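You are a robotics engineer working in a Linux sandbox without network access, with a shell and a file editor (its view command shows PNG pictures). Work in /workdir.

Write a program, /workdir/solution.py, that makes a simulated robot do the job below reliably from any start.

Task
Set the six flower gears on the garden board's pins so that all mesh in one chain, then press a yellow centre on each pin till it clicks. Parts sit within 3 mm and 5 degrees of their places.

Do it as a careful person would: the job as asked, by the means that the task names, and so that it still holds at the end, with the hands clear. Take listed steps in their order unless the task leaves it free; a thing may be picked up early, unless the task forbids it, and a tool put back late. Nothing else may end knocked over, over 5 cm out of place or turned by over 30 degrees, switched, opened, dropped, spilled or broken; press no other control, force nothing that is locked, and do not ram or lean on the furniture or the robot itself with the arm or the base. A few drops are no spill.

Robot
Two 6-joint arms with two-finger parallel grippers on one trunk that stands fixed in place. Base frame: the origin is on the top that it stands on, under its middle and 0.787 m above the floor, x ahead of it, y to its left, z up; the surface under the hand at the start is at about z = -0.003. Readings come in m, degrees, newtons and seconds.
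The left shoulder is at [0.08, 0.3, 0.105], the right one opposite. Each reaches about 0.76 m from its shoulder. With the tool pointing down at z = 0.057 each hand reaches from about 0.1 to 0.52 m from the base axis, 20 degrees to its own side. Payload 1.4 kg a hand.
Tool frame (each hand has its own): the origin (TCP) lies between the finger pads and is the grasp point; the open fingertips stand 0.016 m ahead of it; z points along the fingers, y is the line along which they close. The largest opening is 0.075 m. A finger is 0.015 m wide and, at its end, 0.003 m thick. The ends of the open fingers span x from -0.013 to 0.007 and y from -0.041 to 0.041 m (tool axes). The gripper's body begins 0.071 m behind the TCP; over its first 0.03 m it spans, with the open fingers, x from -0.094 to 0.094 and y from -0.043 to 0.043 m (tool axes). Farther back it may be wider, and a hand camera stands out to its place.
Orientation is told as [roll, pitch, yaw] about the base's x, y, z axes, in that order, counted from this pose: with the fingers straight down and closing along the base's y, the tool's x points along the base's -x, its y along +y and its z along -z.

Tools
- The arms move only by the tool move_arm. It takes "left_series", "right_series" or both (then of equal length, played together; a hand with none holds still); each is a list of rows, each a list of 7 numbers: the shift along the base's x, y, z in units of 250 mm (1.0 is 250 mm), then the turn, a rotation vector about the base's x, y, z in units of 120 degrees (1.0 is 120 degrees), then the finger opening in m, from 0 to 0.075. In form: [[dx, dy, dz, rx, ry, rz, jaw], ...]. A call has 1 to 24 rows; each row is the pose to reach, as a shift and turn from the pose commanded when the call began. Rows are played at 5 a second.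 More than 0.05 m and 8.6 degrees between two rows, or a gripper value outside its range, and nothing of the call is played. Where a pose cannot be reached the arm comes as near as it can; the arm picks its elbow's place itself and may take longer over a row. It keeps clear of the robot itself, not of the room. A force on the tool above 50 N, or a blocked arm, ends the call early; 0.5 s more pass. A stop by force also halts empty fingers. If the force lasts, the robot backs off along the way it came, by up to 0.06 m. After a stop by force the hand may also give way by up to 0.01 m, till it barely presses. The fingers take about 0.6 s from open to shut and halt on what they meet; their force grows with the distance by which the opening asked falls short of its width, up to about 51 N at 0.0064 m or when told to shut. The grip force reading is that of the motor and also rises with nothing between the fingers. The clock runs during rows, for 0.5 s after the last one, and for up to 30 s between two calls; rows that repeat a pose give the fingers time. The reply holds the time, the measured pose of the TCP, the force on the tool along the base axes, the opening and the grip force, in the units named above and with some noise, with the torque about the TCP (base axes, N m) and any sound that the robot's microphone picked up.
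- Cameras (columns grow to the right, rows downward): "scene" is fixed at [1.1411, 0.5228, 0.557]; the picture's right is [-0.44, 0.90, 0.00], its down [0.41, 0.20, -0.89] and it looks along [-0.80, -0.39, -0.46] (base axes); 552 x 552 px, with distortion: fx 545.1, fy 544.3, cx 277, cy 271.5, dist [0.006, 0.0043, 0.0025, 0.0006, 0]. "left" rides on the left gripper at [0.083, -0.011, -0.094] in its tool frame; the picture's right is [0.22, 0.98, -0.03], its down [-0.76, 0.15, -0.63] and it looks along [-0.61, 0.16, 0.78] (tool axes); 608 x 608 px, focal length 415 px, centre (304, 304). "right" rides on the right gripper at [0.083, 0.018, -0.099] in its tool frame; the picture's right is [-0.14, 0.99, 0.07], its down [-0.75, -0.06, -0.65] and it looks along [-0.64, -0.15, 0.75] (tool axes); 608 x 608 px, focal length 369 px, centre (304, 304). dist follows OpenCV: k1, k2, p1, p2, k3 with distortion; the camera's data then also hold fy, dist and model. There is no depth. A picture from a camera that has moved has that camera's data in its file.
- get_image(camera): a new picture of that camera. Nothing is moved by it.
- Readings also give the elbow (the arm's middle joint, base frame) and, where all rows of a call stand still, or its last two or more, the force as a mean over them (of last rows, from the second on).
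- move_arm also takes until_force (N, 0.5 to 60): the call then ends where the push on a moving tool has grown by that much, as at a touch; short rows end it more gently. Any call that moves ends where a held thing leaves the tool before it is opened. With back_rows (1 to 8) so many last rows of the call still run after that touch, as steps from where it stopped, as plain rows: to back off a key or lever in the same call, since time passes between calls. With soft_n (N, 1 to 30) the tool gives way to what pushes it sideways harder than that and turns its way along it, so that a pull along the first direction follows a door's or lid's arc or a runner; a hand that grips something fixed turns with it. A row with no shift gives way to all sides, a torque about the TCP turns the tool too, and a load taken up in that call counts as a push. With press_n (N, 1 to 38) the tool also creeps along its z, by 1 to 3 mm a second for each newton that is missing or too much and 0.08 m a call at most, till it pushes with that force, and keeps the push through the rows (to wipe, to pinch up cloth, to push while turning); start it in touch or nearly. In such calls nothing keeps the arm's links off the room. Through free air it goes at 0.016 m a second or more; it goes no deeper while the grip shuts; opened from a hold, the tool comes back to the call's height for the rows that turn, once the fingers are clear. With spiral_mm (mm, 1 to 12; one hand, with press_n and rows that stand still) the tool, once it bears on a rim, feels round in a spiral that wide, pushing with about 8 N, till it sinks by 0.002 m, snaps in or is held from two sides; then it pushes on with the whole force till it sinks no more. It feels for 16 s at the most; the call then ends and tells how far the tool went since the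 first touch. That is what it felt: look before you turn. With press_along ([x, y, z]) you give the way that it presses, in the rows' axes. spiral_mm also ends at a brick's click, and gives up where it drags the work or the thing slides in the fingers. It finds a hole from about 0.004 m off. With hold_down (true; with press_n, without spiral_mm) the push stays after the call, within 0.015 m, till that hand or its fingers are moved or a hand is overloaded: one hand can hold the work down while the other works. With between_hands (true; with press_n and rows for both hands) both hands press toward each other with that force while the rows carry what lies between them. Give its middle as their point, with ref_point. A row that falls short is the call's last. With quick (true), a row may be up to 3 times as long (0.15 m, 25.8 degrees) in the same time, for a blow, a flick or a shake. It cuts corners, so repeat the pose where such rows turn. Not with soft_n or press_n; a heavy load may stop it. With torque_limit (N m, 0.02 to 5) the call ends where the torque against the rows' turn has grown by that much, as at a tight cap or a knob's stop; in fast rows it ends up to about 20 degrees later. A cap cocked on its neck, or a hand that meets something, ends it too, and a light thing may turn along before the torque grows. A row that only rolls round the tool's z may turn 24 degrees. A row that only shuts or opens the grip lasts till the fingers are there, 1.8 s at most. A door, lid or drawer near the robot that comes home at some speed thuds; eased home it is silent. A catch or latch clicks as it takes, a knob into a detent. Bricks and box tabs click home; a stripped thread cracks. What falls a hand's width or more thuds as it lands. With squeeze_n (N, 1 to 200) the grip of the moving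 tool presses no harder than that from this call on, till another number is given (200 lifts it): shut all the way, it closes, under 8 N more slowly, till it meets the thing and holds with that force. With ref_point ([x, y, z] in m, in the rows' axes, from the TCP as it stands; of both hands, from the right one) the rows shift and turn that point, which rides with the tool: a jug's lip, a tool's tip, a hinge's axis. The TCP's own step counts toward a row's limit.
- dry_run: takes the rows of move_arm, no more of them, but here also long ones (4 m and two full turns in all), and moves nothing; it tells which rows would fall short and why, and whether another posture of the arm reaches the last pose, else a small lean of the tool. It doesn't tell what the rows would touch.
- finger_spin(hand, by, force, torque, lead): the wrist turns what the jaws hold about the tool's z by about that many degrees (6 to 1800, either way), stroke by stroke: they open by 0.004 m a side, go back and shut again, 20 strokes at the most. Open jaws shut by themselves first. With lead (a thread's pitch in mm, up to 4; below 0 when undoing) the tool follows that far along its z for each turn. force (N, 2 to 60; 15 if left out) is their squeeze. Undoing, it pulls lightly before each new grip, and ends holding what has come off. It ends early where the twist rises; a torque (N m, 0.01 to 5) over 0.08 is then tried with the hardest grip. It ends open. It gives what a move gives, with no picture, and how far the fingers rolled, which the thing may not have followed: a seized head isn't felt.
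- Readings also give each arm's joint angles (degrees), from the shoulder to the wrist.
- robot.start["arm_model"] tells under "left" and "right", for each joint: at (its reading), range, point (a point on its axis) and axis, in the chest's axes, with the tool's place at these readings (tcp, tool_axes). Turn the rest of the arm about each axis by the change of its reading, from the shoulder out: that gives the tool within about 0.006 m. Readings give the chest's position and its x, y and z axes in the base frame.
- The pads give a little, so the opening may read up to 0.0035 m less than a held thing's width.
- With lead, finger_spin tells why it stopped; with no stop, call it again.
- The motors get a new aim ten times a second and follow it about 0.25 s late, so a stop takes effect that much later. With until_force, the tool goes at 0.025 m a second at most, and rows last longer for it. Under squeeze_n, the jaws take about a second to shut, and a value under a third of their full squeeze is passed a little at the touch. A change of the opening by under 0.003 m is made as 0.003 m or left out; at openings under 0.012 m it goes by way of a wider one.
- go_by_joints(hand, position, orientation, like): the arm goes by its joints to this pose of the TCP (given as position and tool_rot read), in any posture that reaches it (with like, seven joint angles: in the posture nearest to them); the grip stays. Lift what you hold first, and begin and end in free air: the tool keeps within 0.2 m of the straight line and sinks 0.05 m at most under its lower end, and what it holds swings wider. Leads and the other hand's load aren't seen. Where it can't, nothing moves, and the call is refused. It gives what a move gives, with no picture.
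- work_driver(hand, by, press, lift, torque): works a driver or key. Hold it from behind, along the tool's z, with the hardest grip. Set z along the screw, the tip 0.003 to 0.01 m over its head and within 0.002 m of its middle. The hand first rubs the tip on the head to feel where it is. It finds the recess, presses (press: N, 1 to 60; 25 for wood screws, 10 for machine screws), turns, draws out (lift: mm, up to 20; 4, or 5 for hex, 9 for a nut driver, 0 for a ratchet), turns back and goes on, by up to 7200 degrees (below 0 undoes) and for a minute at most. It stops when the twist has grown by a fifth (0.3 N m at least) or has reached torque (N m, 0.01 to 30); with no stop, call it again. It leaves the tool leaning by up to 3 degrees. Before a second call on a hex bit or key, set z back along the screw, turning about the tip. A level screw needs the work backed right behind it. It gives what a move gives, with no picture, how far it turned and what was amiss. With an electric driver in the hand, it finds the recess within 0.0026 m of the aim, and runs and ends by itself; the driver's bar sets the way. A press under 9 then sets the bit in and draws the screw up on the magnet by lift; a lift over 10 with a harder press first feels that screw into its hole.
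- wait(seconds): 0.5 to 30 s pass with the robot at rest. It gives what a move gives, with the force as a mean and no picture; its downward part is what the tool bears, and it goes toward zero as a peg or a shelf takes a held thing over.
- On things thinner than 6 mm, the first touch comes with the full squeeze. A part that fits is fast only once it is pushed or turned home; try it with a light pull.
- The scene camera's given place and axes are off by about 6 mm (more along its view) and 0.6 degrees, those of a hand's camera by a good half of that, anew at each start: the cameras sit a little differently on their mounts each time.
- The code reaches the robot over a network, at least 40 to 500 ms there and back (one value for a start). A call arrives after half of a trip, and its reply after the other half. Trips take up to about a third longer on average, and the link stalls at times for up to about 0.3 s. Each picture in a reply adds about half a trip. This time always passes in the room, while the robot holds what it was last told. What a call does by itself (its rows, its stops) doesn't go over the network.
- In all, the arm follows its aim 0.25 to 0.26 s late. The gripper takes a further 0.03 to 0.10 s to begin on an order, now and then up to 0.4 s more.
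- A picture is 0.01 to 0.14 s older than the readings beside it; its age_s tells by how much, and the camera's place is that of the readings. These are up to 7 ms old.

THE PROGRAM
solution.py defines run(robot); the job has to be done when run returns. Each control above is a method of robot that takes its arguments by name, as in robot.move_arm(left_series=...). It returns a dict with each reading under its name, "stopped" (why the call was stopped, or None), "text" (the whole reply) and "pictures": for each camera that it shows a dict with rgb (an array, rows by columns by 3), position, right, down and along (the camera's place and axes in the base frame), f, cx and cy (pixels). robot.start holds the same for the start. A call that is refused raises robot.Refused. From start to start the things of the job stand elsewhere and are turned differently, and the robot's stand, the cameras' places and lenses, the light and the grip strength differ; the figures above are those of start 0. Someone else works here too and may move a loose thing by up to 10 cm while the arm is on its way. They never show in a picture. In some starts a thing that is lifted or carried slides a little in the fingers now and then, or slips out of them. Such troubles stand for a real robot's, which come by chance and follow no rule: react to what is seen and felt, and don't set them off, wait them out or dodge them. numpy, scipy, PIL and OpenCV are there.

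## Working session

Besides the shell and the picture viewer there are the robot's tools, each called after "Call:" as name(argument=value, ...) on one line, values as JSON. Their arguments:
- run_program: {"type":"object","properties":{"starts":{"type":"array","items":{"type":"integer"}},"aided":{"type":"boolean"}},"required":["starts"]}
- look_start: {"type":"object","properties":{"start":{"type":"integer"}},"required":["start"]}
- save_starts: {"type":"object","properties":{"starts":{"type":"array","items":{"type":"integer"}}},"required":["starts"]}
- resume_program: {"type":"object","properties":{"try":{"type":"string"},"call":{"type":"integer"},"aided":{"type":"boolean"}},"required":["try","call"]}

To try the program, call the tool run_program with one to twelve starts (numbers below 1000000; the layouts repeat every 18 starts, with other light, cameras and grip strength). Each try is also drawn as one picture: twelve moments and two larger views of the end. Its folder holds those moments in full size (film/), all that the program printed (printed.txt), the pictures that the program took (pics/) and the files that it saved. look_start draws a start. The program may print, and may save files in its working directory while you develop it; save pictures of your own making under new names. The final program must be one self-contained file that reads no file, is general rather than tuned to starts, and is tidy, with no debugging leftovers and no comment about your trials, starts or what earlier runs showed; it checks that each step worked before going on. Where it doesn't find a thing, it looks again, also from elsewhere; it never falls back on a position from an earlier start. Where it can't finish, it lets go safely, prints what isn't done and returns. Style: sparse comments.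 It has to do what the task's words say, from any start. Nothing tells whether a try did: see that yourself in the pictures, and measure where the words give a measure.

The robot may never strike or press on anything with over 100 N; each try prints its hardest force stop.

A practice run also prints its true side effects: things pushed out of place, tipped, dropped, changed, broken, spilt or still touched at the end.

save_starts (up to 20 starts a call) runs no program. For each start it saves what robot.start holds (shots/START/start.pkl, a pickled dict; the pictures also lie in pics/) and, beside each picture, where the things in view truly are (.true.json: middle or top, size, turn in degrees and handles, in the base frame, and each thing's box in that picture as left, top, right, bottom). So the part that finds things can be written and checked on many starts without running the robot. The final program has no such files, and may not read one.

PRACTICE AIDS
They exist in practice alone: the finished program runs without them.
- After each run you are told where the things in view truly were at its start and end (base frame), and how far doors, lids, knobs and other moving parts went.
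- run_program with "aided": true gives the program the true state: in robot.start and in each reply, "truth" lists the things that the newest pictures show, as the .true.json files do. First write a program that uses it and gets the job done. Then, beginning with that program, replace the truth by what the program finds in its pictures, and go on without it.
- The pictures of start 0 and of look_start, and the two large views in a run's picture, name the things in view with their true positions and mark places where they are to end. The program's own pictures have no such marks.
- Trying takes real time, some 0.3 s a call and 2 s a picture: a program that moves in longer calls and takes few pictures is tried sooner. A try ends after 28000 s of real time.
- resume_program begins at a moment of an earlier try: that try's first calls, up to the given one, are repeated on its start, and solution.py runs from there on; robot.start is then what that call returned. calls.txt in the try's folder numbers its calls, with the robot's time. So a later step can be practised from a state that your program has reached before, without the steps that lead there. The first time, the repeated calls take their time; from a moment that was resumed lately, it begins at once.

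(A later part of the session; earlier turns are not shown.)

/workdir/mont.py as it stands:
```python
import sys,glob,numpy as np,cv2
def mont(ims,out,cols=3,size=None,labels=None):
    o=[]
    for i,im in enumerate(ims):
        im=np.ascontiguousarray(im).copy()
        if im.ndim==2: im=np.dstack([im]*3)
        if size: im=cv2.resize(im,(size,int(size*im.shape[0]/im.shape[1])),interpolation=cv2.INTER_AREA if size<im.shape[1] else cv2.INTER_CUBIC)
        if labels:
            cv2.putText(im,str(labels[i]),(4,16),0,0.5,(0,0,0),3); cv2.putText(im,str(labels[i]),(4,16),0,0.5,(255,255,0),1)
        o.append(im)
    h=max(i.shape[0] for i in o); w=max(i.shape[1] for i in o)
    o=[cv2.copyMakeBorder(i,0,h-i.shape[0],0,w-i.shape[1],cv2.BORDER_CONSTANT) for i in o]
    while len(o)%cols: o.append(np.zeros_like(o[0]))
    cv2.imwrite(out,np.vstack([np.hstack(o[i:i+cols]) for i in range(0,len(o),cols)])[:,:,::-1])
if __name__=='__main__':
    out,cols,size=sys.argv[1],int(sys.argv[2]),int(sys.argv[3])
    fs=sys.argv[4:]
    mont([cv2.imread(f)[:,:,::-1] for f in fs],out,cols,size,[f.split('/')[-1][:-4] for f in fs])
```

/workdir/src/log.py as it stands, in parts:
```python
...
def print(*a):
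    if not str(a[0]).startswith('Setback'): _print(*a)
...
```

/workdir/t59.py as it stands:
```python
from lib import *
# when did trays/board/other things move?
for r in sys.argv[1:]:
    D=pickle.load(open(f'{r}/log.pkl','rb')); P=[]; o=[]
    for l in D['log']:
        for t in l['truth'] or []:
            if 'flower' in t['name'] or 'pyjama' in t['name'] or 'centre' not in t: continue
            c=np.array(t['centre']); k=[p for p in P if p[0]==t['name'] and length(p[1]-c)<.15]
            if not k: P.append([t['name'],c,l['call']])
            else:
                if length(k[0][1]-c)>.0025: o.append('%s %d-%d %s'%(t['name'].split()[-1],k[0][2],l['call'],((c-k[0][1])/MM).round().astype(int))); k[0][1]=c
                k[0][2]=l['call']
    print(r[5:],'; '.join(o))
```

```bash
cd /workdir && cat sum.sh fn.sh ed.py t42.py t26.py src/log.py src/drops.py; ls; ls -d tries/* 2>/dev/null | tail -5
```

```text
#!/bin/bash
cd /workdir; for r in runs/$1_*; do echo "${r:14} snaps $(grep -c snap $r/dbg.txt) det $(grep -c DETOUR $r/dbg.txt) $(grep TROUBLE $r/dbg.txt | sed 's/ [0-9]* TROUBLE//;s/the yellow centre/cap/;s/the //g' | cut -c1-38| tr '\n' ';')"; done; python t59.py runs/$1_* | awk 'NF>1'
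f () 
{ 
    awk -v a=$2 -v b=$3 '$1>=a && $1<=b' runs/$1/dbg.txt | tr -d "(),'" | sed 's/np.int64//g;s/yellow centre/cap/' | cut -c1-150
}
def sub(f,*pairs):
    s=open(f'/workdir/src/{f}.py').read()
    for a,b in zip(pairs[::2],pairs[1::2]):
        assert s.count(a)==1,(f,a,s.count(a)); s=s.replace(a,b)
    open(f'/workdir/src/{f}.py','w').write(s)
def span(f,a,b,new):
    s=open(f'/workdir/src/{f}.py').read(); assert s.count(a)==1,(f,a,s.count(a)); i=s.index(a); j=s.index(b,i+1) if b else len(s)
    open(f'/workdir/src/{f}.py','w').write(s[:i]+new+s[j:])
from lib import *
r=sys.argv[1]; D,arms,view=replay(r,True); a,b=int(sys.argv[2]),int(sys.argv[3])
ev=[(l['call'],'V',i,l) for i,l in enumerate(D['log'])]+[(m['call'],'M',i,m) for i,m in enumerate(D['moves'])]
A={x.side:x for x in arms}
for s in A: A[s].error=[l for l in D['log'] if l['side']==s][-1]['error']
for c,k,i,l in sorted(ev,key=lambda e:e[0]):
    if a<=c<=b:
        T=A[l['side']].pose(l['q'])
        if k=='M': print(c,'M',l['tag'].split('/')[-2:],(T[:3,3]/MM).round(1),'z',T[:3,2].round(3),'aim',(A[l['side']].pose(l['aim'])[:3,3]/MM).round(0),l['load'][:3],l['reply'].get('heard') or '',l['reply'][l['side']+'_width'])
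        else:
            t=[t for t in l['truth'] or [] if t['name']=='flower centre']; t=min(t,key=lambda t:length(np.array(t['centre'])-T[:3,3])) if t else {}
            print(c,'V',i,t.get('centre'),t.get('tilt'),t.get('foot_top_z'),'grip',None if l['grip'] is None else (l['grip'][:3,3]/MM).round(1))
from lib import *
from dump import things
PINS=flat3(np.array([[103,-34],[67,17],[28,-10],[-7,25],[-48,-12],[-98,30]])*MM)
dbg.note=lambda view,**k: view.log.update(k)
def mk(part,P):
    i=Item(part); i.pose=P; return i
def world(s):
    start=pickle.load(open(f'shots/{s}/start.pkl','rb')); job=Job(Fake(start)); room=job.room; T=things(s)
    t=[t for t in T if t['name']=='garden board'][0]; S=t['size'][0]/0.3; room.table=t['foot_top_z'][0]
    b=room.board=Board(frame(spin(t['yaw']),[*t['centre'][:2],room.table+0.025]),S); b.pins=PINS*S; b.colours=('purple','pink','white','orange','blue','red')
    room.gears=[Gear(c,b.part_scale()) for c in b.colours]; room.cap=Cap(b.part_scale())
    for t in T:
        if 'size' not in t: continue
        n=t['name']; P=frame(spin(t.get('yaw',0)),[*t['centre'][:2],t['foot_top_z'][0]])
        if 'flower gear' in n: room.items.append(mk(room.gears[b.colours.index(n.split()[0])],P))
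        elif n=='flower centre': room.items.append(mk(room.cap,P))
        elif t['size'][2]>0.06 and n!='garden board': room.clutter.append(solid(t['centre'],t['foot_top_z'][1]+0.02,0.01,np.array(t['size'][:2])/2,t['yaw']))
    return job
def tell(job,kind,pin):
    t=time.time()
    try: p=job.best_plan(kind,pin)
    except Trouble: return None,'FAIL(%.0fs)'%(time.time()-t)
    return p,'%s%d/%d'%(p.text[0][0],p.text[1],p.text[2])+('' if p.final else 'D%d(%.0fs)'%(slant(p.end)+.5,time.time()-t))
if __name__=='__main__':
  VERB[0]=0; rng=np.random.default_rng(0)
  for s in map(int,sys.argv[1:]):
    job=world(s); room=job.room; o=[]; t0=time.time()
    for pin,g in enumerate(room.gears):
        it=[i for i in room.items if i.part is g]
        if not it: it=[mk(g,None)]; room.items+=it; o.append('?')
        else: o.append(tell(job,g,pin)[1]); room.vacated.append(it[0].pose[:3,3])
        it[0].seat=inv(room.board.pose)@job.target(it[0],pin).poses[0]; job.gears[pin]=it[0]
    o.append('|')
    caps=[i for i in room.items if i.part is room.cap]
    for pin in range(len(caps)-1):
        p,t=tell(job,room.cap,pin); o.append(t)
        if p: p.item.seat=inv(room.board.pose)@job.target(p.item,pin).poses[0]; job.caps[pin]=p.item
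        else: break
    left=[i for i in caps if i.seat is None]; it=left[0]; room.items=[i for i in room.items if i not in left[1:]]
    for turn in (1,2,3):
        o.append('|')
        while True:
            xy=np.array([rng.uniform(.2,.58),rng.uniform(-.45,.55),room.table])
            if room.board.beyond(xy)>0.03: break
        it.part=room.cap.forms[turn]; it.pose=frame(spin(rng.uniform(0,360)),xy); o.append(str(xy[:2].round(2)))
        for k in range(5):
            P=it.pose; p,t=tell(job,room.cap,5); o.append(t)
            if not p: it.pose=P; o.append(str((P[:3,3].round(3),len(room.free_spots(it)),len(job.holds(it,0)))))
            if not p or p.final: break
            if slant(p.end)>30: it.part=room.cap.forms[int(it.part.turn>90)]; it.pose=frame(spin(bearing(p.end[:,1])-90),flat3(p.end[:3,3],room.table+.005 if room.board.beyond(p.end[:3,3])>0 else room.board.pose[2,3]))
            else: it.pose=p.end
    print(s,' '.join(o),'%.0fs'%(time.time()-t0),flush=True)


import pickle, traceback, time as _time, zlib
LOG, MOVES, LINES = [], [], []
_print=print
def print(*a):
    if not str(a[0]).startswith('Setback'): _print(*a)
class Tap:
    def __init__(s,robot): s.r=robot; s.start=robot.start; s.Refused=robot.Refused; s.n=0; s.time=0
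    def get_image(s,**k):
        s.n+=1; s.last=s.r.get_image(**k); return s.last
    def move_arm(s,**k):
        s.n+=1; r=s.r.move_arm(**k); s.time=r['time']; return r
    def __getattr__(s,n):
        s.n+=1; return getattr(s.r,n)
def dbg(*a):
    LINES.append('%d %.0f '%(dbg.tap.n,dbg.tap.time)+' '.join(str(round(float(x),3) if isinstance(x,float) else x) for x in a).replace('np.float64',''))
dbg.done=lambda item: LOG[-1].update(seat=item.seat,released=True,done=item.part.name)
dbg.reply=lambda a,r: vars(a).update(reply=r,load=np.r_[r[a.side+"_contact_force"],r[a.side+"_wrist_torque"]])
dbg.note=lambda view,**k: view.log.update(k)
_look,_play,_run=Arm.look,Arm.play,run
def look(self):
    v=_look(self); r=self.robot.last; pic=dict(r['pictures'][self.side])
    pic['rgb']=cv2.imencode('.png',np.ascontiguousarray(pic['rgb'],np.uint8),[cv2.IMWRITE_PNG_COMPRESSION,1])[1]
    v.log=dict(side=self.side,q=self.q,pic=pic,truth=r.get('truth'),width=self.width,call=self.robot.n,error=self.error,mount=self.mount,
        tag='/'.join(f.name for f in traceback.extract_stack()[-4:-1]),held=self.held and self.held.name,grip=self.grip)
    v.number=len(LOG); LOG.append(v.log); return v
def play(self,postures,**k):
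    try: return _play(self,postures,**k)
    finally: MOVES.append(dict(side=self.side,aim=self.aim,q=self.q,load=self.load,call=self.robot.n,rows=len(postures),jaw=self.jaw,
        reply={a:b for a,b in self.reply.items() if a not in('pictures','truth','arm_model')},tag='/'.join(f.name for f in traceback.extract_stack()[-4:-1])))
Arm.look,Arm.play=look,play
_travel=Arm.travel
def travel(self,goal,solids):
    n=self.held and self.held.name.split()[-1]
    if n and DROPS.get(n,0)>0 and not self.held.turn and 'lower' in [f.name for f in traceback.extract_stack()] and RNG.random()<0.6:
        P=self.route(goal,solids)
        if P and len(P)>4:
            DROPS[n]-=1; k=RNG.integers(1,len(P)-2); self.play(P[:k]); self.jaw=self.width+0.006; self.play(P[k:k+3]); self.set_jaw(0)
            raise Trouble('DEV DROP')
    _travel(self,goal,solids)
Arm.travel=travel
DROPS=globals().get('DROPS',{}); RNG=np.random.default_rng()
def run(robot):
    dbg.tap=Tap(robot); t0=_time.process_time()
    try: _run(dbg.tap)
    except Exception: dbg(traceback.format_exc()); print(traceback.format_exc()[-400:])
    finally:
        b=dbg.job.room.board; dbg('cpu',_time.process_time()-t0,'pictures',len(LOG))
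        open('dbg.txt','w').write('\n'.join(LINES)+'\n')
        pickle.dump(dict(start=robot.start,log=LOG,moves=MOVES,board=b and vars(b)),open('log.pkl','wb'))

DROPS={'centre':2,'gear':1}
__pycache__
build.sh
byc.py
capset6221.pkl
capset6222.pkl
crop.py
dump.py
e1.py
e2.py
e3.py
e4.py
e5.py
e6.py
e7.py
ed.py
final_v1.py
fn.sh
lg.sh
lib.py
mont.py
pics
runs
shots
show.py
solution.py
src
src_old1
src_old2
src_old3
src_old4
src_old5
src_old6
src_old7
start0
sum.sh
t1.py
t10.py
t11.py
t12.py
t13.py
t14.py
t15.py
t16.py
t17.py
t18.py
t19.py
t2.py
t20.py
t21.py
t22.py
t23.py
t24.py
t25.py
t26.py
t27.py
t28.py
t29.py
t3.py
t30.py
t31.py
t32.py
t33.py
t34.py
t35.py
t36.py
t37.py
t38.py
t39.py
t4.py
t40.py
t41.py
t42.py
t43.py
t44.py
t45.py
t46.py
t47.py
t48.py
t49.py
t5.py
t50.py
t51.py
t52.py
t53.py
t54.py
t55.py
t56.py
t57.py
t58.py
t59.py
t6.py
t60.py
t61.py
t62.py
t63.py
t64.py
t65.py
t66.py
t67.py
t68.py
t69.py
t7.py
t8.py
t9.py
tr.sh
turnset.pkl
v
```

```bash
cd /workdir; ls runs | tail -20; ./sum.sh 032; for n in 029 030 027 028; do echo == $n; ./sum.sh $n; done
```

```text
028_start150
029_start147
029_start149
029_start3
030_start1
031_start151
031_start152
031_start153
031_start154
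031_start155
031_start156
031_start157
031_start158
031_start159
031_start160
031_start161
031_start162
032_start152
032_start158
032_start159
152 snaps 6 det 0 
158 snaps 6 det 0 334 cap missed its pin;346 board isn't where it was;354 cap needs another grip;360 no hand can bring cap to its pin;387 cap missed its pin;397 cap missed its pin;404 cap needs another grip;
159 snaps 6 det 3 327 cap didn't click;355 cap didn't click;361 cap needs another grip;
== 029
147 snaps 6 det 2 365 left hand was stopped: left hand o;370 left hand was stopped: left hand o;377 cap needs another grip;
149 snaps 6 det 0 223 cap isn't where it was;
3 snaps 6 det 0 
029_start147 board 363-369 [-35   8   0]
== 030
1 snaps 0 det 0 
== 027
104 snaps 6 det 0 212 DEV DROP;225 DEV DROP;331 no hand can bring cap to its pin;
114 snaps 6 det 2 221 DEV DROP;312 DEV DROP;
132 snaps 4 det 3 190 red gear isn't where it was;229 red gear doesn't lie still;264 DEV DROP;298 DEV DROP;
140 snaps 6 det 4 220 DEV DROP;253 DEV DROP;
142 snaps 6 det 1 219 DEV DROP;258 DEV DROP;
143 snaps 6 det 3 215 DEV DROP;224 cap wasn't gripped;262 DEV DROP;
144 snaps 5 det 1 247 DEV DROP;261 DEV DROP;
145 snaps 5 det 7 163 orange gear missed its pin;242 DEV DROP;300 DEV DROP;380 no hand can bring cap to its pin;394 something beside cap is in fingers;395 no hand can bring cap to its pin;409 something beside cap is in fingers;410 no hand can bring cap to its pin;419 no hand can bring cap to its pin;433 something beside cap is in fingers;434 no hand can bring cap to its pin;448 something beside cap is in fingers;449 no hand can bring cap to its pin;463 something beside cap is in fingers;464 no hand can bring cap to its pin;
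027_start143 tray 221-228 [40  8  0]; tray 336-343 [-2  2  0]; tray 400-407 [3 2 0]
027_start144 tray 368-374 [-4 -1  0]
== 028
132 snaps 6 det 2 86 DEV DROP;147 white gear isn't where it was;261 DEV DROP;280 DEV DROP;
143 snaps 6 det 2 85 DEV DROP;235 DEV DROP;302 DEV DROP;
145 snaps 6 det 3 108 DEV DROP;242 DEV DROP;260 DEV DROP;
146 snaps 6 det 0 97 DEV DROP;226 DEV DROP;244 DEV DROP;
147 snaps 6 det 0 87 DEV DROP;304 DEV DROP;323 DEV DROP;
148 snaps 6 det 1 127 DEV DROP;331 cap isn't where it was;
149 snaps 6 det 8 146 DEV DROP;235 left hand was stopped: stopped in ;255 DEV DROP;339 cap didn't click;364 cap didn't click;370 cap needs another grip;433 left hand was stopped: stopped in ;
150 snaps 6 det 5 108 DEV DROP;204 red gear isn't where it was;266 DEV DROP;286 DEV DROP;412 something beside cap is in fingers;419 something beside cap is in fingers;
028_start150 tray 411-415 [-4 -4  0]; tray 417-422 [-9 -3  0]; tray 424-431 [7 8 0]
```

```bash
cd /workdir && . ./fn.sh; f 032_start158 315 440
```

```text
316 494 see 117 0 0.68 [-1.8 1.0 2.1] 2.1 0.5 [250]
316 494 plan cap 0 left 45 -30 7 137 2 
318 497 see 118 0 0.89 [2.3 0.6 -0.7] 1.4 0.2 []
320 500 see 119 0 0.83 [11.4 -0.1 -3.2] -1.8 0.5 []
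321 502 down [-1.5 1.5 5.0]
323 504 width 18.2 20.052 [-0.6 1.7 1.6]
325 505 grip 120 0.6 [0.1 0.7 0.1] 0.73 0.0 18.2
325 505 grip 120 0.6 [0.1 0.7 0.1] 0.73 0.0 18.2
328 512 grip 121 0.53 [-0.2 0.4 -0.1] 1.18 0.0 18.2
328 512 grip 121 0.53 [-0.2 0.4 -0.1] 1.18 0.0 18.2
328 512 board 0 0 [0.48 0.41 0.62] [0.5 1.0 0.2] 0.2 [[-0.3 0.2 0.1] -0.2 [-0.1 -0.9 1.2] -1.2]
328 512 OFF [0.9 2.7 24.7] 0.0 0.5 [1.7 0.0 0.1]
330 515 grip 122 0.58 [-0.4 -0.1 -0.3] 1.08 0.0 18.2
330 515 grip 122 0.58 [-0.4 -0.1 -0.3] 1.08 0.0 18.2
330 515 board 0 0 [0.66 0.46 0.72] [-0.1 -0.4 0.2] 0.1 [[-0.0 0.3 0.2] 0.0]
330 515 OFF [-1.3 0.0 14.6] -0.1 0.3 [0.3 -1.0 0.7]
332 517 grip 123 0.47 [0.3 0.5 0.2] 1.57 0.0 18.2
332 517 grip 123 0.48 [0.3 0.5 0.2] 1.57 0.0 18.2
332 517 board 0 0 [0.7 0.6 0.81] [0.6 -0.1 -0.4] 0.3 [[0.0 0.4 0.3] 0.1]
332 517 OFF [4.0 0.2 10.0] -0.2 1.3 [0.3 -0.2 0.7]
334 523 grip 124 0.44 [0.0 0.1 0.0] 1.66 0.0 18.2
334 523 grip 124 0.42 [0.0 0.1 -0.0] 1.71 0.0 18.2
334 523 board 0 0 [0.72 0.87 1.27] [0.2 -0.1 -0.0] 0.2 [[-0.1 0.3 0.3] -0.2]
334 523 OFF [9.6 2.1 7.6] 0.5 2.3 [1.0 0.1 0.2]
334 523 TROUBLE the cap missed its pin
338 526 grip 125 0.43 [-0.1 -0.2 -0.1] 1.37 0.0 18.2
338 526 grip 125 0.4 [-0.1 -0.2 -0.1] 1.37 0.0 18.2
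338 526 board 0 0 [0.66 0.42 0.68] [-0.4 0.3 0.7] 0.1 [[-0.0 0.2 0.2] 0.2]
338 526 OFF [-2.8 0.8 15.2] 0.3 1.0 [0.3 -0.6 -0.4]
340 529 grip 126 0.58 [-0.2 0.1 -0.1] 1.62 0.0 18.2
340 529 grip 126 0.58 [-0.2 0.0 -0.1] 1.62 0.0 18.2
340 529 board 0 0 [0.68 0.5 0.87] [0.1 -0.9 0.1] 0.1 [[-0.0 0.3 0.2] -0.1]
340 529 OFF [1.2 -1.8 18.3] -0.3 0.1 [1.1 -0.1 0.4]
342 532 grip 127 0.44 [0.1 -0.1 0.1] 1.5 0.0 18.2
342 532 grip 127 0.45 [0.1 -0.1 0.1] 1.49 0.0 18.2
342 532 board 0 0 [0.67 0.46 0.76] [-0.2 0.2 0.1] 0.0 [[-0.1 0.3 0.1] -0.1]
342 532 OFF [-0.3 -0.3 15.7] -0.1 0.1 [0.1 -0.3 -0.5]
344 534 grip 128 0.46 [0.1 -0.1 0.1] 1.49 0.0 18.2
344 534 grip 128 0.46 [0.1 -0.1 0.1] 1.49 0.0 18.2
344 534 board 0 0 [0.71 0.63 0.87] [0.8 -0.5 -0.5] 0.2 [[0.0 0.3 0.3] 0.2]
344 534 OFF [5.3 -0.6 10.1] -0.1 1.5 [-0.3 0.4 1.3]
346 539 grip 129 0.36 [0.2 0.1 0.1] 1.61 0.0 18.2
346 539 grip 129 0.36 [0.2 0.1 0.1] 1.62 0.0 18.2
346 539 board 0 0 [5.02 1.51 1.72] [0.0 0.8 0.0] 0.2 []
346 539 TROUBLE the board isnt where it was
350 546 board found 130 11 11
354 556 TROUBLE the cap needs another grip
360 569 found cap [0.87 86]
360 569 TROUBLE no hand can bring the cap to its pin
366 585 found cap [0.8 0]
366 585 plan cap 0 left 40 0 6 59 2 
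368 591 see 135 0 0.73 [3.3 0.6 -2.1] -0.3 0.7 [250]
368 591 plan cap 0 left 45 -30 4 144 2 
370 594 see 136 0 0.66 [6.7 2.7 -0.6] -0.9 0.2 []
372 597 see 137 0 0.85 [3.6 -1.1 -1.3] -2.2 0.1 []
373 599 down [-0.3 2.3 3.2]
374 600 down [0.2 1.2 3.5]
376 602 width 18.2 20.052 [-0.0 0.5 1.3]
378 603 grip 138 0.64 [-0.0 0.8 -0.0] 0.79 0.0 18.2
378 603 grip 138 0.62 [-0.0 0.8 -0.0] 0.79 0.0 18.2
381 611 grip 139 0.51 [-0.1 0.5 -0.1] 1.28 0.0 17.9
381 611 grip 139 0.51 [-0.1 0.5 -0.1] 1.29 0.0 17.9
381 611 board 0 0 [0.47 0.41 0.58] [-1.1 1.1 0.1] 0.2 [[-0.3 0.2 0.1] -0.1 [0.1 -1.1 1.4] 1.3]
381 611 OFF [-2.5 2.7 25.2] -0.2 0.7 [1.6 -0.5 0.5]
383 613 grip 140 0.53 [0.1 0.0 0.0] 1.33 0.0 17.9
383 613 grip 140 0.52 [0.1 0.1 0.0] 1.34 0.0 17.9
383 613 board 0 0 [0.67 0.49 0.84] [-0.1 -0.3 -0.1] 0.1 [[-0.0 0.2 0.1] 0.0]
383 613 OFF [0.4 -0.8 21.6] 0.1 0.4 [-0.2 -0.1 -0.2]
385 616 grip 141 0.55 [-0.2 0.2 -0.1] 1.48 0.0 17.9
385 616 grip 141 0.55 [-0.2 0.2 -0.1] 1.48 0.0 17.9
385 616 board 1 1 [0.47 0.19 0.44] [0.7 -2.1 -0.3] 0.3 [[-0.3 0.4 0.1] 0.1]
385 616 OFF [3.1 -1.0 9.2] 0.1 1.0 [-1.7 0.3 4.3]
387 621 grip 142 0.53 [0.1 -0.1 0.1] 1.41 0.0 17.9
387 621 grip 142 0.54 [0.1 -0.1 0.0] 1.43 0.0 17.9
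387 621 board 0 0 [0.72 0.78 1.27] [0.0 0.2 -0.1] 0.2 [[-0.1 0.3 0.3] 0.1]
387 621 OFF [5.8 -0.9 9.5] 0.3 2.0 [0.4 0.0 1.8]
387 621 TROUBLE the cap missed its pin
391 625 grip 143 0.44 [-0.2 -0.0 -0.1] 1.4 0.0 17.9
391 625 grip 143 0.41 [-0.1 -0.0 -0.1] 1.4 0.0 17.9
391 625 board 1 1 [0.41 0.16 0.32] [-0.4 -0.6 0.9] 0.1 [[-0.7 0.2 -0.1] -0.2]
391 625 OFF [-2.5 -2.1 13.2] 0.1 0.8 [-0.4 0.6 0.1]
393 628 grip 144 0.51 [-0.1 -0.4 -0.0] 0.96 0.0 17.9
393 628 grip 144 0.5 [-0.1 -0.5 -0.0] 0.94 0.0 17.9
393 628 board 0 0 [0.67 0.49 0.78] [-0.6 0.6 0.4] 0.1 [[-0.1 0.3 0.1] -0.1]
393 628 OFF [0.3 -0.1 18.6] -0.2 0.2 [0.9 0.6 0.2]
395 630 grip 145 0.53 [-0.0 0.4 -0.0] 1.38 0.0 17.9
395 630 grip 145 0.52 [-0.0 0.4 -0.0] 1.38 0.0 17.9
395 630 board 1 1 [0.45 0.18 0.44] [1.2 0.3 -0.3] 0.3 [[-0.5 0.4 0.1] 0.1]
395 630 OFF [2.1 0.4 9.0] -0.0 0.8 [-1.6 0.4 4.9]
397 636 grip 146 0.5 [0.1 -0.1 0.1] 1.31 0.0 17.9
397 636 grip 146 0.52 [0.1 -0.1 0.1] 1.27 0.0 17.9
397 636 board 0 0 [0.72 0.8 1.4] [-0.1 -0.7 0.1] 0.2 [[-0.1 0.3 0.3] 0.2]
397 636 OFF [6.4 0.5 9.4] 0.6 2.0 [1.7 -0.6 2.2]
397 636 TROUBLE the cap missed its pin
404 651 TROUBLE the cap needs another grip
410 664 found cap [0.85 0 0.31 0]
410 664 plan cap 0 left 40 0 5 64 2 
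412 671 see 149 0 0.78 [2.7 -2.2 0.8] 0.8 0.8 [245]
412 671 plan cap 0 left 45 15 5 183 2 
414 674 see 150 0 0.96 [-1.7 1.1 0.0] 0.8 0.0 []
416 677 see 151 0 0.89 [-1.5 0.9 -0.8] -0.0 0.5 []
417 679 down [-1.0 -3.0 2.1]
419 681 width 18.2 20.052 [-0.2 0.1 0.4]
421 682 grip 152 0.84 [-1.2 -0.1 -0.8] -0.13 0.0 18.2
424 690 grip 153 0.49 [-0.0 -0.1 -0.0] -0.22 0.0 18.2
424 690 grip 153 0.48 [-0.0 -0.0 0.0] -0.13 0.0 18.2
424 690 board 0 0 [0.47 0.39 0.58] [-0.7 1.4 0.5] 0.1 [[-0.1 0.3 0.0] -0.3 [0.1 -0.5 0.9] 0.2]
424 690 OFF [-1.4 1.1 22.7] 0.7 0.2 [-0.2 0.5 0.7]
426 692 grip 154 0.43 [-0.0 0.1 -0.0] -0.12 0.0 18.2
426 692 grip 154 0.42 [-0.0 0.1 0.0] -0.15 0.0 18.2
426 692 board 0 0 [0.67 0.51 0.81] [-0.2 -1.2 0.3] 0.1 [[-0.1 0.3 0.2] 0.1]
426 692 OFF [1.9 -2.3 18.3] -0.2 0.2 [1.3 0.5 0.4]
428 695 grip 155 0.45 [-0.0 -0.1 0.0] -0.3 0.0 18.2
428 695 grip 155 0.45 [-0.0 -0.1 0.0] -0.3 0.0 18.2
428 695 board 0 0 [0.67 0.5 0.76] [-0.2 -1.0 0.6] 0.1 [[-0.1 0.3 0.2] -0.1]
428 695 OFF [0.9 -0.7 18.9] 0.0 0.3 [1.3 -1.3 0.8]
430 697 grip 156 0.35 [0.0 0.4 0.0] 0.14 0.0 18.2
430 697 grip 156 0.34 [0.0 0.4 0.1] 0.11 0.0 18.2
430 697 board 1 1 [0.43 0.26 0.64] [1.4 -0.0 0.2] 0.3 [[0.3 0.5 0.3] 1.4]
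430 697 OFF [1.4 -0.2 1.9] 0.0 0.3 [-0.9 0.9 0.9]
431 700 press 10 None [-0.8 0.8 8.9]
432 703 press 18 None [-1.1 0.2 16.8]
433 706 press 26 snap [0.4 -0.9 23.1]
438 719 cpu 83.029 pictures 157
```

```bash
cd /workdir && . ./fn.sh; f 032_start159 300 470 | grep -v board | cut -c1-110; cat lib.py
```

```text
300 513 width 18.4 19.923 [-0.4 0.7 -1.5]
302 515 grip 105 0.37 [0.4 0.1 0.3] 0.11 0.0 18.4
302 515 grip 105 0.39 [0.4 0.1 0.4] 0.12 0.0 18.4
304 519 grip 106 0.65 [0.3 0.4 0.2] 0.37 0.0 18.4
304 519 grip 106 0.65 [0.3 0.4 0.2] 0.39 0.0 18.4
304 519 OFF [-4.4 1.9 27.7] 0.1 0.2 [-1.8 0.5 0.2]
306 522 grip 107 0.49 [0.1 0.1 0.1] 0.45 0.0 18.4
306 522 grip 107 0.49 [0.1 0.1 0.1] 0.45 0.0 18.4
306 522 OFF [-0.5 -0.4 19.3] -0.1 0.3 [0.0 0.1 0.8]
308 525 grip 108 0.76 [0.0 -0.5 0.0] -0.03 0.0 18.4
308 525 OFF [-0.7 0.4 3.7] -0.0 0.2 [1.5 0.5 5.6]
309 527 press 10 None [0.6 0.3 11.4]
310 529 press 18 None [0.3 0.4 18.1]
311 530 press 26 None [-1.5 -0.8 23.9]
312 532 press 34 None [0.6 -0.3 29.3]
314 537 tips 0.942
315 538 tips 1.127
316 539 tips 2.014
317 540 tips 3.814
317 540 tips 3.814
317 540 tips 3.814
317 540 tips 3.814
319 543 press 10 None [-0.6 0.1 8.9]
320 545 press 18 None [-1.7 -0.4 15.6]
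321 546 press 26 None [-1.0 0.7 22.3]
322 548 press 34 None [-0.6 0.3 29.2]
323 550 press 42 None [-1.6 -0.4 36.3]
325 555 tips 2.151
326 556 tips 4.326
326 556 tips 4.326
326 556 tips 4.326
326 556 tips 4.326
326 556 tips 4.326
326 556 tips 4.326
327 558 TROUBLE the cap didnt click
331 561 grip 109 0.53 [-2.8 0.0 -2.1] 0.0 0.0 18.0
331 561 grip 109 0.56 [-2.8 0.0 -2.0] -0.02 0.0 18.0
331 561 OFF [1.6 -1.4 26.8] -0.1 0.1 [-1.5 0.8 0.1]
333 564 grip 110 0.88 [0.2 0.1 0.1] 0.15 0.0 18.0
333 564 OFF [-1.5 -0.2 12.6] -0.1 0.7 [2.2 0.2 -0.2]
335 567 grip 111 0.85 [0.0 -0.1 0.0] 0.07 0.0 18.0
335 567 OFF [-0.9 -0.2 14.4] 0.0 0.3 [1.8 -0.2 0.4]
337 569 grip 112 0.69 [-0.1 0.2 -0.0] 0.27 0.0 18.0
337 569 OFF [0.0 -0.1 2.8] 0.0 0.3 [3.1 1.0 3.3]
338 572 press 10 None [0.4 0.3 10.6]
339 573 press 18 None [0.4 -0.3 17.3]
340 575 press 26 None [-0.7 1.2 23.5]
341 577 press 34 None [0.3 -0.4 29.8]
343 581 tips 0.406
344 582 tips 1.08
345 584 tips 3.677
345 584 tips 3.677
345 584 tips 3.677
345 584 tips 3.677
345 584 tips 3.677
347 587 press 10 None [-0.1 0.3 10.5]
348 588 press 18 None [-0.4 -1.1 15.7]
349 590 press 26 None [0.3 -0.1 22.3]
350 592 press 34 None [-0.1 0.5 28.5]
351 594 press 42 None [-0.5 -0.5 36.5]
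353 599 tips 0.197
354 600 tips 4.097
354 600 tips 4.097
354 600 tips 4.097
354 600 tips 4.097
354 600 tips 4.097
354 600 tips 4.097
355 601 TROUBLE the cap didnt click
361 614 TROUBLE the cap needs another grip
367 626 found cap [0.92 86 0.79 86]
367 626 plan cap 0 left 10 0 4 31 2 
370 635 see 115 0 0.79 [1.3 2.1 1.3] 1.3 0.5 []
372 638 see 116 0 0.76 [-0.3 -1.5 1.9] 3.2 0.4 []
373 640 down [-0.2 0.0 5.0]
374 641 down [0.9 0.4 4.8]
376 643 width 18.8 19.923 [-0.3 0.7 -0.8]
378 645 grip 117 0.64 [0.8 -0.2 0.6] -0.24 0.0 18.8
378 645 grip 117 0.65 [0.7 -0.2 0.6] -0.23 0.0 18.8
380 649 grip 118 0.61 [-0.1 -0.0 -0.1] -0.26 0.0 18.8
380 649 grip 118 0.61 [-0.1 -0.0 -0.0] -0.26 0.0 18.8
380 649 OFF [-1.3 2.4 20.9] 0.8 0.7 [1.8 -0.2 -0.3]
382 652 grip 119 0.69 [-0.1 0.2 -0.1] -0.05 0.0 18.8
382 652 OFF [-0.2 -0.7 15.9] -0.0 0.4 [0.7 -0.6 -0.2]
384 654 grip 120 0.81 [0.1 0.1 0.1] 0.06 0.0 18.8
384 654 OFF [-0.5 -0.0 3.5] 0.0 0.4 [3.1 -0.5 3.9]
385 656 press 10 None [0.0 0.4 9.2]
386 658 press 18 None [-0.1 0.2 18.5]
387 660 press 26 snap [-0.2 0.2 22.6]
390 666 plan cap 86 left 0 26 13 44 2 DETOUR 0 [0.36 0.219 0.017]
392 670 see 121 86 0.99 [1.4 1.9 0.2] 8.6 0.3 []
394 673 see 122 86 1.01 [0.1 -0.4 -0.9] 7.7 1.0 []
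395 675 down [0.2 -0.8 3.9]
397 677 width 18.8 19.923 [-1.0 0.4 -0.3]
399 679 grip 123 0.77 [0.1 0.4 0.1] 0.39 0.0 18.8
408 702 found cap [0.93 86 0.77 0]
408 702 plan cap 0 left 15 0 8 26 2 
410 709 see 126 0 0.85 [1.7 -2.2 -1.8] 1.9 0.2 [265]
410 709 plan cap 0 left 20 -67 6 46 2 
412 714 see 127 0 0.78 [-0.4 -0.6 -0.8] 1.1 0.4 [260]
414 717 see 128 0 0.81 [-0.4 -0.3 0.8] 2.0 2.6 [10 260]
415 719 down [0.7 1.5 4.0]
416 720 down [0.9 0.5 3.9]
418 722 width 18.2 19.923 [-0.2 0.5 -0.3]
420 724 grip 129 0.46 [-0.1 -0.2 -0.1] -0.22 0.0 18.2
420 724 grip 129 0.46 [-0.1 -0.2 -0.1] -0.23 0.0 18.2
422 729 grip 130 0.45 [-0.0 0.1 -0.0] -0.08 0.0 18.2
422 729 grip 130 0.45 [0.0 0.1 -0.0] -0.08 0.0 18.2
422 729 OFF [-3.0 0.6 24.8] -0.8 0.4 [0.3 0.1 0.7]
424 732 grip 131 0.56 [0.1 0.5 0.1] 0.29 0.0 18.2
424 732 grip 131 0.57 [0.1 0.5 0.1] 0.29 0.0 18.2
424 732 OFF [-0.3 0.2 17.2] 0.0 0.1 [0.4 -0.4 0.5]
426 734 grip 132 0.92 [0.1 -0.2 0.0] 0.09 0.0 18.2
426 734 OFF [-0.1 0.1 3.2] 0.1 0.5 [0.5 0.3 0.4]
427 737 press 10 None [0.8 -0.6 9.8]
428 739 press 18 None [-0.1 -0.3 17.8]
429 741 press 26 snap [-0.3 0.1 21.5]
432 747 plan cap 86 left -15 -56 -2 92 0 DETOUR 71 [0.366 0.227 0.024]
434 751 see 133 86 0.9 [-2.1 6.5 9.1] 31.6 0.7 []
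434 751 plan cap 86 left -15 -59 1 114 2 DETOUR 71 [0.361 0.209 0.024]
436 753 see 134 86 0.89 [-0.9 0.9 5.6] 31.1 0.2 [270]
438 756 see 135 86 0.9 [0.2 0.6 0.5] 29.0 0.5 [265]
439 758 down [-0.2 -2.6 2.4]
441 760 width 18.8 19.923 [-0.3 -0.5 1.0]
443 762 grip 136 0.56 [0.5 0.0 0.4] 0.02 0.0 18.8
443 762 grip 136 0.56 [0.4 0.0 0.4] 0.02 0.0 18.8
453 787 found cap [0.85 0]
453 787 plan cap 0 left 0 0 -1 34 0 
455 794 see 139 0 0.94 [-2.0 -3.5 3.2] 26.6 0.3 [255]
455 794 plan cap 0 left 0 -89 2 37 2 
457 799 see 140 0 0.74 [-1.3 -0.4 -1.2] 25.5 0.8 []
459 802 see 141 0 0.73 [0.4 0.7 -0.2] 25.2 1.3 [170]
460 804 down [-0.0 -0.8 1.9]
462 806 width 17.8 19.923 [-1.0 -0.5 -0.2]
464 809 grip 142 0.68 [0.2 0.3 0.2] 0.26 0.0 17.8
466 813 grip 143 0.75 [0.1 -0.1 0.1] 0.14 0.0 17.8
466 813 OFF [-1.9 1.3 27.0] -0.8 0.4 [-0.9 -0.1 -0.5]
468 816 grip 144 0.74 [0.0 0.1 -0.0] 0.26 0.0 17.8
468 816 OFF [0.2 -0.4 20.9] 0.0 0.6 [-0.7 0.1 -0.2]
470 818 grip 145 0.8 [0.0 -0.1 0.0] 0.19 0.0 17.8
470 818 OFF [0.0 -0.5 1.5] 0.0 0.6 [0.7 0.3 5.0]
import pickle,glob,os,time,sys
from mont import mont
VERB=[1]
def dbg(*a):
    if VERB[0]: print(*[round(x,3) if isinstance(x,float) else x for x in a])
for _n in ('kin','view','board','parts','arm','room','job'):
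    if os.path.exists(f'/workdir/src/{_n}.py'): exec(compile(open(f'/workdir/src/{_n}.py').read(),f'src/{_n}.py','exec'))
np.set_printoptions(precision=2,suppress=True,linewidth=170)
def probe(run):
    D=pickle.load(open(f'runs/{run}/log.pkl','rb')); L=D['log']; M={}
    for l in L:
        if l['tag']=='scene': continue
        if l['tag']=='start':
            v=View(l['pic'])
            m0=inv(l['T'])@v.pose; m,ok=find_mount(v,m0,l['width']); M[l['side']]=(m0,m)
            assert ok<1.2
        l['M']=M[l['side']]
    return L
def mkview(l):
    v=View(l['pic']); m0,m=l['M']
    v.tool=v.pose@inv(m0); v.pose=v.tool@m; v.mount=m
    v.clear=~grow(v.cover([apply(inv(m),h) for h in gripper_hulls(l['width'])]),3)
    return v
def outline(im,mask,col=(255,0,0)):
    cs,_=cv2.findContours(mask.astype('uint8'),cv2.RETR_LIST,cv2.CHAIN_APPROX_NONE); cv2.drawContours(im,cs,-1,col,1); return im
class Fake:
    class Refused(Exception): pass
    def __init__(s,start): s.start=start
    def get_image(s,camera): return {'pictures':{camera:s.pic}}
def replay(run,calibrated=False):
    D=pickle.load(open(f'runs/{run}/log.pkl','rb')); R=Fake(D['start']); arms={s:Arm(R,s) for s in('left','right')}
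    def view(i):
        l=D['log'][i]; a=arms[l['side']]; a.q=l['q']; a.width=l['width']; R.pic=dict(l['pic'])
        if R.pic['rgb'].ndim<3: R.pic['rgb']=cv2.imdecode(R.pic['rgb'],-1)
        if calibrated: a.error=l['error']; a.mount=l['mount']
        v=a.look(); v.log=l; v.number=i; return v
    return D,list(arms.values()),view
def truths(D):
    T={}
    for l in [D['start']]+D['log']:
        for t in l.get('truth') or []: T[(t['name'],str(t.get('centre')))]=t
    return list(T.values())
View.rgb=property(lambda s:np.frombuffer(s.raw[0],np.uint8).reshape(s.raw[1]).copy())
dbg.note=lambda *a,**k:None
dbg.reply=lambda a,r: vars(a).update(reply=r,load=np.zeros(6))
```

```bash
cd /workdir && ls runs | cut -c1-3 | uniq -c | tr '\n' ' '; cat > t70.py <<'E'
import glob,re,sys,collections
rows=[]
for r in sorted(glob.glob('runs/0[23]*')):
    if int(r[5:8])<22: continue
    try: L=open(r+'/dbg.txt').read().replace('np.int64','').splitlines()
    except: continue
    cur=None
    for l in L:
        w=re.sub(r"[(),'\[\]]",' ',l).replace('yellow centre','cap').split()
        if len(w)<3: continue
        if w[2]=='plan':
            cur=None
            if w[3]=='cap' and w[4]=='0' and 'DETOUR' not in l: cur=dict(run=r[5:],call=w[0],lean=int(w[6]),yaw=int(w[7]),see=[],off=[],tr=[],picked=False); rows.append(cur)
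        elif cur:
            if w[2]=='see' and len(w)>8: cur['see'].append([float(x) for x in w[5:9]])
            if w[2]=='width': cur['picked']=True
            if w[2]=='OFF': cur['off'].append([float(x) for x in w[3:6]])
            if w[2]=='TROUBLE': cur['tr'].append(' '.join(w[3:8]))
rows=[r for r in rows if r['picked']]
C=collections.defaultdict(list)
for r in rows: C[r['lean']].append(r)
import numpy as np
for k in sorted(C):
    e=[np.hypot(*o[:2]) for r in C[k] for o in r['off'] if o[2]<7]
    print(k,len(C[k]),'missed',sum(any('missed' in t for t in r['tr']) for r in C[k]),'noclick',sum(any('click' in t or 'didn' in t for t in r['tr']) for r in C[k]),'off',np.round(np.percentile(e,[50,90,100]),1) if e else '')
for r in rows:
    if r['lean']>=30: print(r['run'],r['call'],r['lean'],r['yaw'],r['see'],[o for o in r['off'] if o[2]<11][:1],r['tr'][:1])
E
python t70.py
```

```text
      1 002       1 004       1 005       4 009       3 010       2 011       6 012       2 013       1 014       2 015       2 016       2 017       4 018       8 019       8 020       4 021       4 022      12 023       6 024       7 025      12 026       8 027       8 028       3 029       1 030      12 031       3 032 0 152 missed 0 noclick 1 off [0.5 1.  2.2]
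5 72 missed 0 noclick 1 off [0.5 1.3 2.4]
10 45 missed 0 noclick 0 off [0.5 1.  1.5]
15 63 missed 2 noclick 0 off [0.7 1.1 1.9]
20 41 missed 0 noclick 0 off [0.6 1.  1.7]
25 39 missed 0 noclick 0 off [0.8 1.8 2.7]
30 19 missed 0 noclick 0 off [0.8 1.7 2. ]
35 5 missed 0 noclick 0 off [1.5 2.7 3.1]
40 5 missed 0 noclick 0 off [3.6 4.4 4.6]
45 7 missed 2 noclick 0 off [1.6 1.8 1.9]
022_start13 251 35 -15 [[0.79, -0.2, 1.1, -0.1], [0.56, -0.5, -0.4, -0.0]] [] ['DEV DROP']
022_start16 219 30 0 [[0.75, 0.2, 0.6, 0.5], [0.6, -0.6, -1.9, 0.3]] [[1.5, -0.1, 2.1]] []
023_start101 272 35 90 [[0.83, -3.3, 2.7, 6.8], [0.55, -1.3, 2.3, -0.5]] [[-0.7, 1.8, 1.8]] []
023_start101 342 30 30 [[0.93, 1.0, -0.8, 5.9], [0.85, 0.3, -0.4, -0.0]] [[0.7, 0.4, 2.1]] []
023_start108 221 30 -30 [[0.9, 1.9, -1.2, 3.9], [0.55, 0.2, -0.7, -0.7]] [[1.3, -0.3, 2.1]] []
023_start109 211 30 0 [[0.92, 0.5, -3.7, 5.9], [0.91, 0.1, 0.3, -0.1]] [[-0.2, -0.3, 2.6]] []
024_start104 317 40 0 [[0.65, 1.1, 1.6, 1.2], [0.73, 3.1, 2.2, -0.7]] [[3.7, 2.7, 2.2]] []
024_start114 1154 30 0 [[0.92, -1.5, -1.0, 4.3], [0.9, 0.1, 0.3, 0.1]] [[0.0, -0.1, 2.8]] []
024_start115 255 30 15 [[0.89, 0.2, 1.5, 0.3], [0.89, 1.5, -0.7, -0.5]] [[0.0, -1.5, 9.9]] []
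025_start114 386 30 -90 [[0.82, -2.7, 0.4, -2.8], [0.76, 0.0, -1.0, -0.1]] [[-1.2, 0.4, 10.0]] []
025_start114 404 30 0 [[0.77, 1.2, 0.6, -3.2], [0.72, 1.8, -0.6, -0.2]] [[1.6, 0.9, 6.9]] []
025_start120 439 30 45 [[0.7, 0.8, 1.4, -1.7], [0.74, -0.9, -0.5, 0.5]] [[-1.6, -1.0, 10.9]] ['the cap is nowhere to']
026_start132 291 30 0 [[0.9, 0.8, 0.1, 5.3], [0.81, 0.7, -0.1, 0.1]] [[0.8, -0.1, 2.4]] []
026_start132 329 30 60 [[0.65, 1.5, 5.3, 0.4], [0.71, -1.3, 0.1, 1.3]] [] ['the cap wasn t gripped']
026_start132 343 35 -15 [[0.86, -0.0, -0.9, 0.0], [0.86, 1.1, 1.4, -0.2]] [[1.1, 0.0, 2.4]] []
026_start137 313 30 0 [[0.88, 0.4, -1.8, 1.2], [0.86, 0.4, -1.4, 0.2]] [[0.3, -1.1, 10.3]] []
026_start140 314 45 -30 [[0.73, 1.4, -4.8, -0.1], [0.69, 1.5, 1.7, -0.5]] [[1.4, 0.8, 3.6]] []
027_start104 288 40 0 [[0.6, 0.1, 1.3, 1.6], [0.71, 2.1, 2.2, -1.1]] [[2.2, 1.5, 1.7]] []
027_start114 383 30 0 [[0.94, -1.1, -0.4, -0.8], [0.92, 0.0, -0.2, 0.4]] [[0.1, 0.3, 2.9]] []
027_start132 420 35 0 [[0.87, -2.0, -2.4, 2.2], [0.87, 0.5, 1.1, 0.0]] [[0.3, 0.2, 2.5]] []
027_start140 294 45 30 [[0.87, 0.5, 1.7, -0.6], [0.75, -1.4, -2.4, -0.3]] [[-0.4, -1.2, 9.6]] []
027_start142 207 30 81 [[0.86, 0.2, 3.4, 5.3], [0.91, 0.2, -1.5, 0.1]] [] ['DEV DROP']
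027_start144 211 30 41 [[0.94, -2.2, 1.5, -2.2], [0.89, 0.4, 0.5, -0.8]] [[0.0, -0.4, 10.3]] []
027_start145 230 40 0 [[0.87, 0.2, -1.9, 6.9], [0.84, 1.8, -0.4, -0.7]] [] ['DEV DROP']
027_start145 244 30 0 [[0.93, 0.3, 0.0, 3.3], [0.93, -0.5, 0.4, -0.1]] [[-0.1, 0.4, 10.1]] []
028_start132 428 45 30 [[0.88, 3.7, -0.5, -0.4], [0.82, -0.2, -0.6, 0.3]] [[1.6, 1.1, 2.0]] []
028_start145 230 40 53 [[0.89, -0.1, 3.4, -1.4], [0.88, 0.2, -1.3, 0.5]] [] ['DEV DROP']
028_start145 249 40 0 [[0.9, -0.2, 0.9, 1.0], [0.84, 1.3, 0.2, -0.3]] [] ['DEV DROP']
028_start145 271 30 0 [[0.88, -0.2, 0.7, -1.8], [0.89, -0.7, -0.3, 0.5]] [[-0.0, -0.3, 2.8]] []
028_start145 291 30 0 [[0.92, -1.7, -0.5, -0.1], [0.92, 0.8, 0.5, -0.9]] [[0.1, 0.3, 2.8]] []
028_start145 330 30 66 [[0.94, 0.9, 6.0, -1.2], [0.89, 0.0, -2.7, 0.7]] [[-0.0, -0.9, 10.3]] []
028_start150 460 45 15 [[0.89, -0.5, -1.6, 0.6], [0.79, 1.4, 1.3, -0.9]] [[1.1, 1.3, 2.5]] []
029_start147 384 35 0 [[0.83, -0.1, -2.0, 4.4], [0.84, 2.6, 0.7, -1.9]] [[1.2, 1.8, 9.1]] []
032_start158 316 45 -30 [[0.89, 2.3, 0.6, -0.7], [0.83, 11.4, -0.1, -3.2]] [[4.0, 0.2, 10.0]] ['the cap missed its pin']
032_start158 368 45 -30 [[0.66, 6.7, 2.7, -0.6], [0.85, 3.6, -1.1, -1.3]] [[3.1, -1.0, 9.2]] ['the cap missed its pin']
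032_start158 412 45 15 [[0.96, -1.7, 1.1, 0.0], [0.89, -1.5, 0.9, -0.8]] [[1.4, -0.2, 1.9]] []
```

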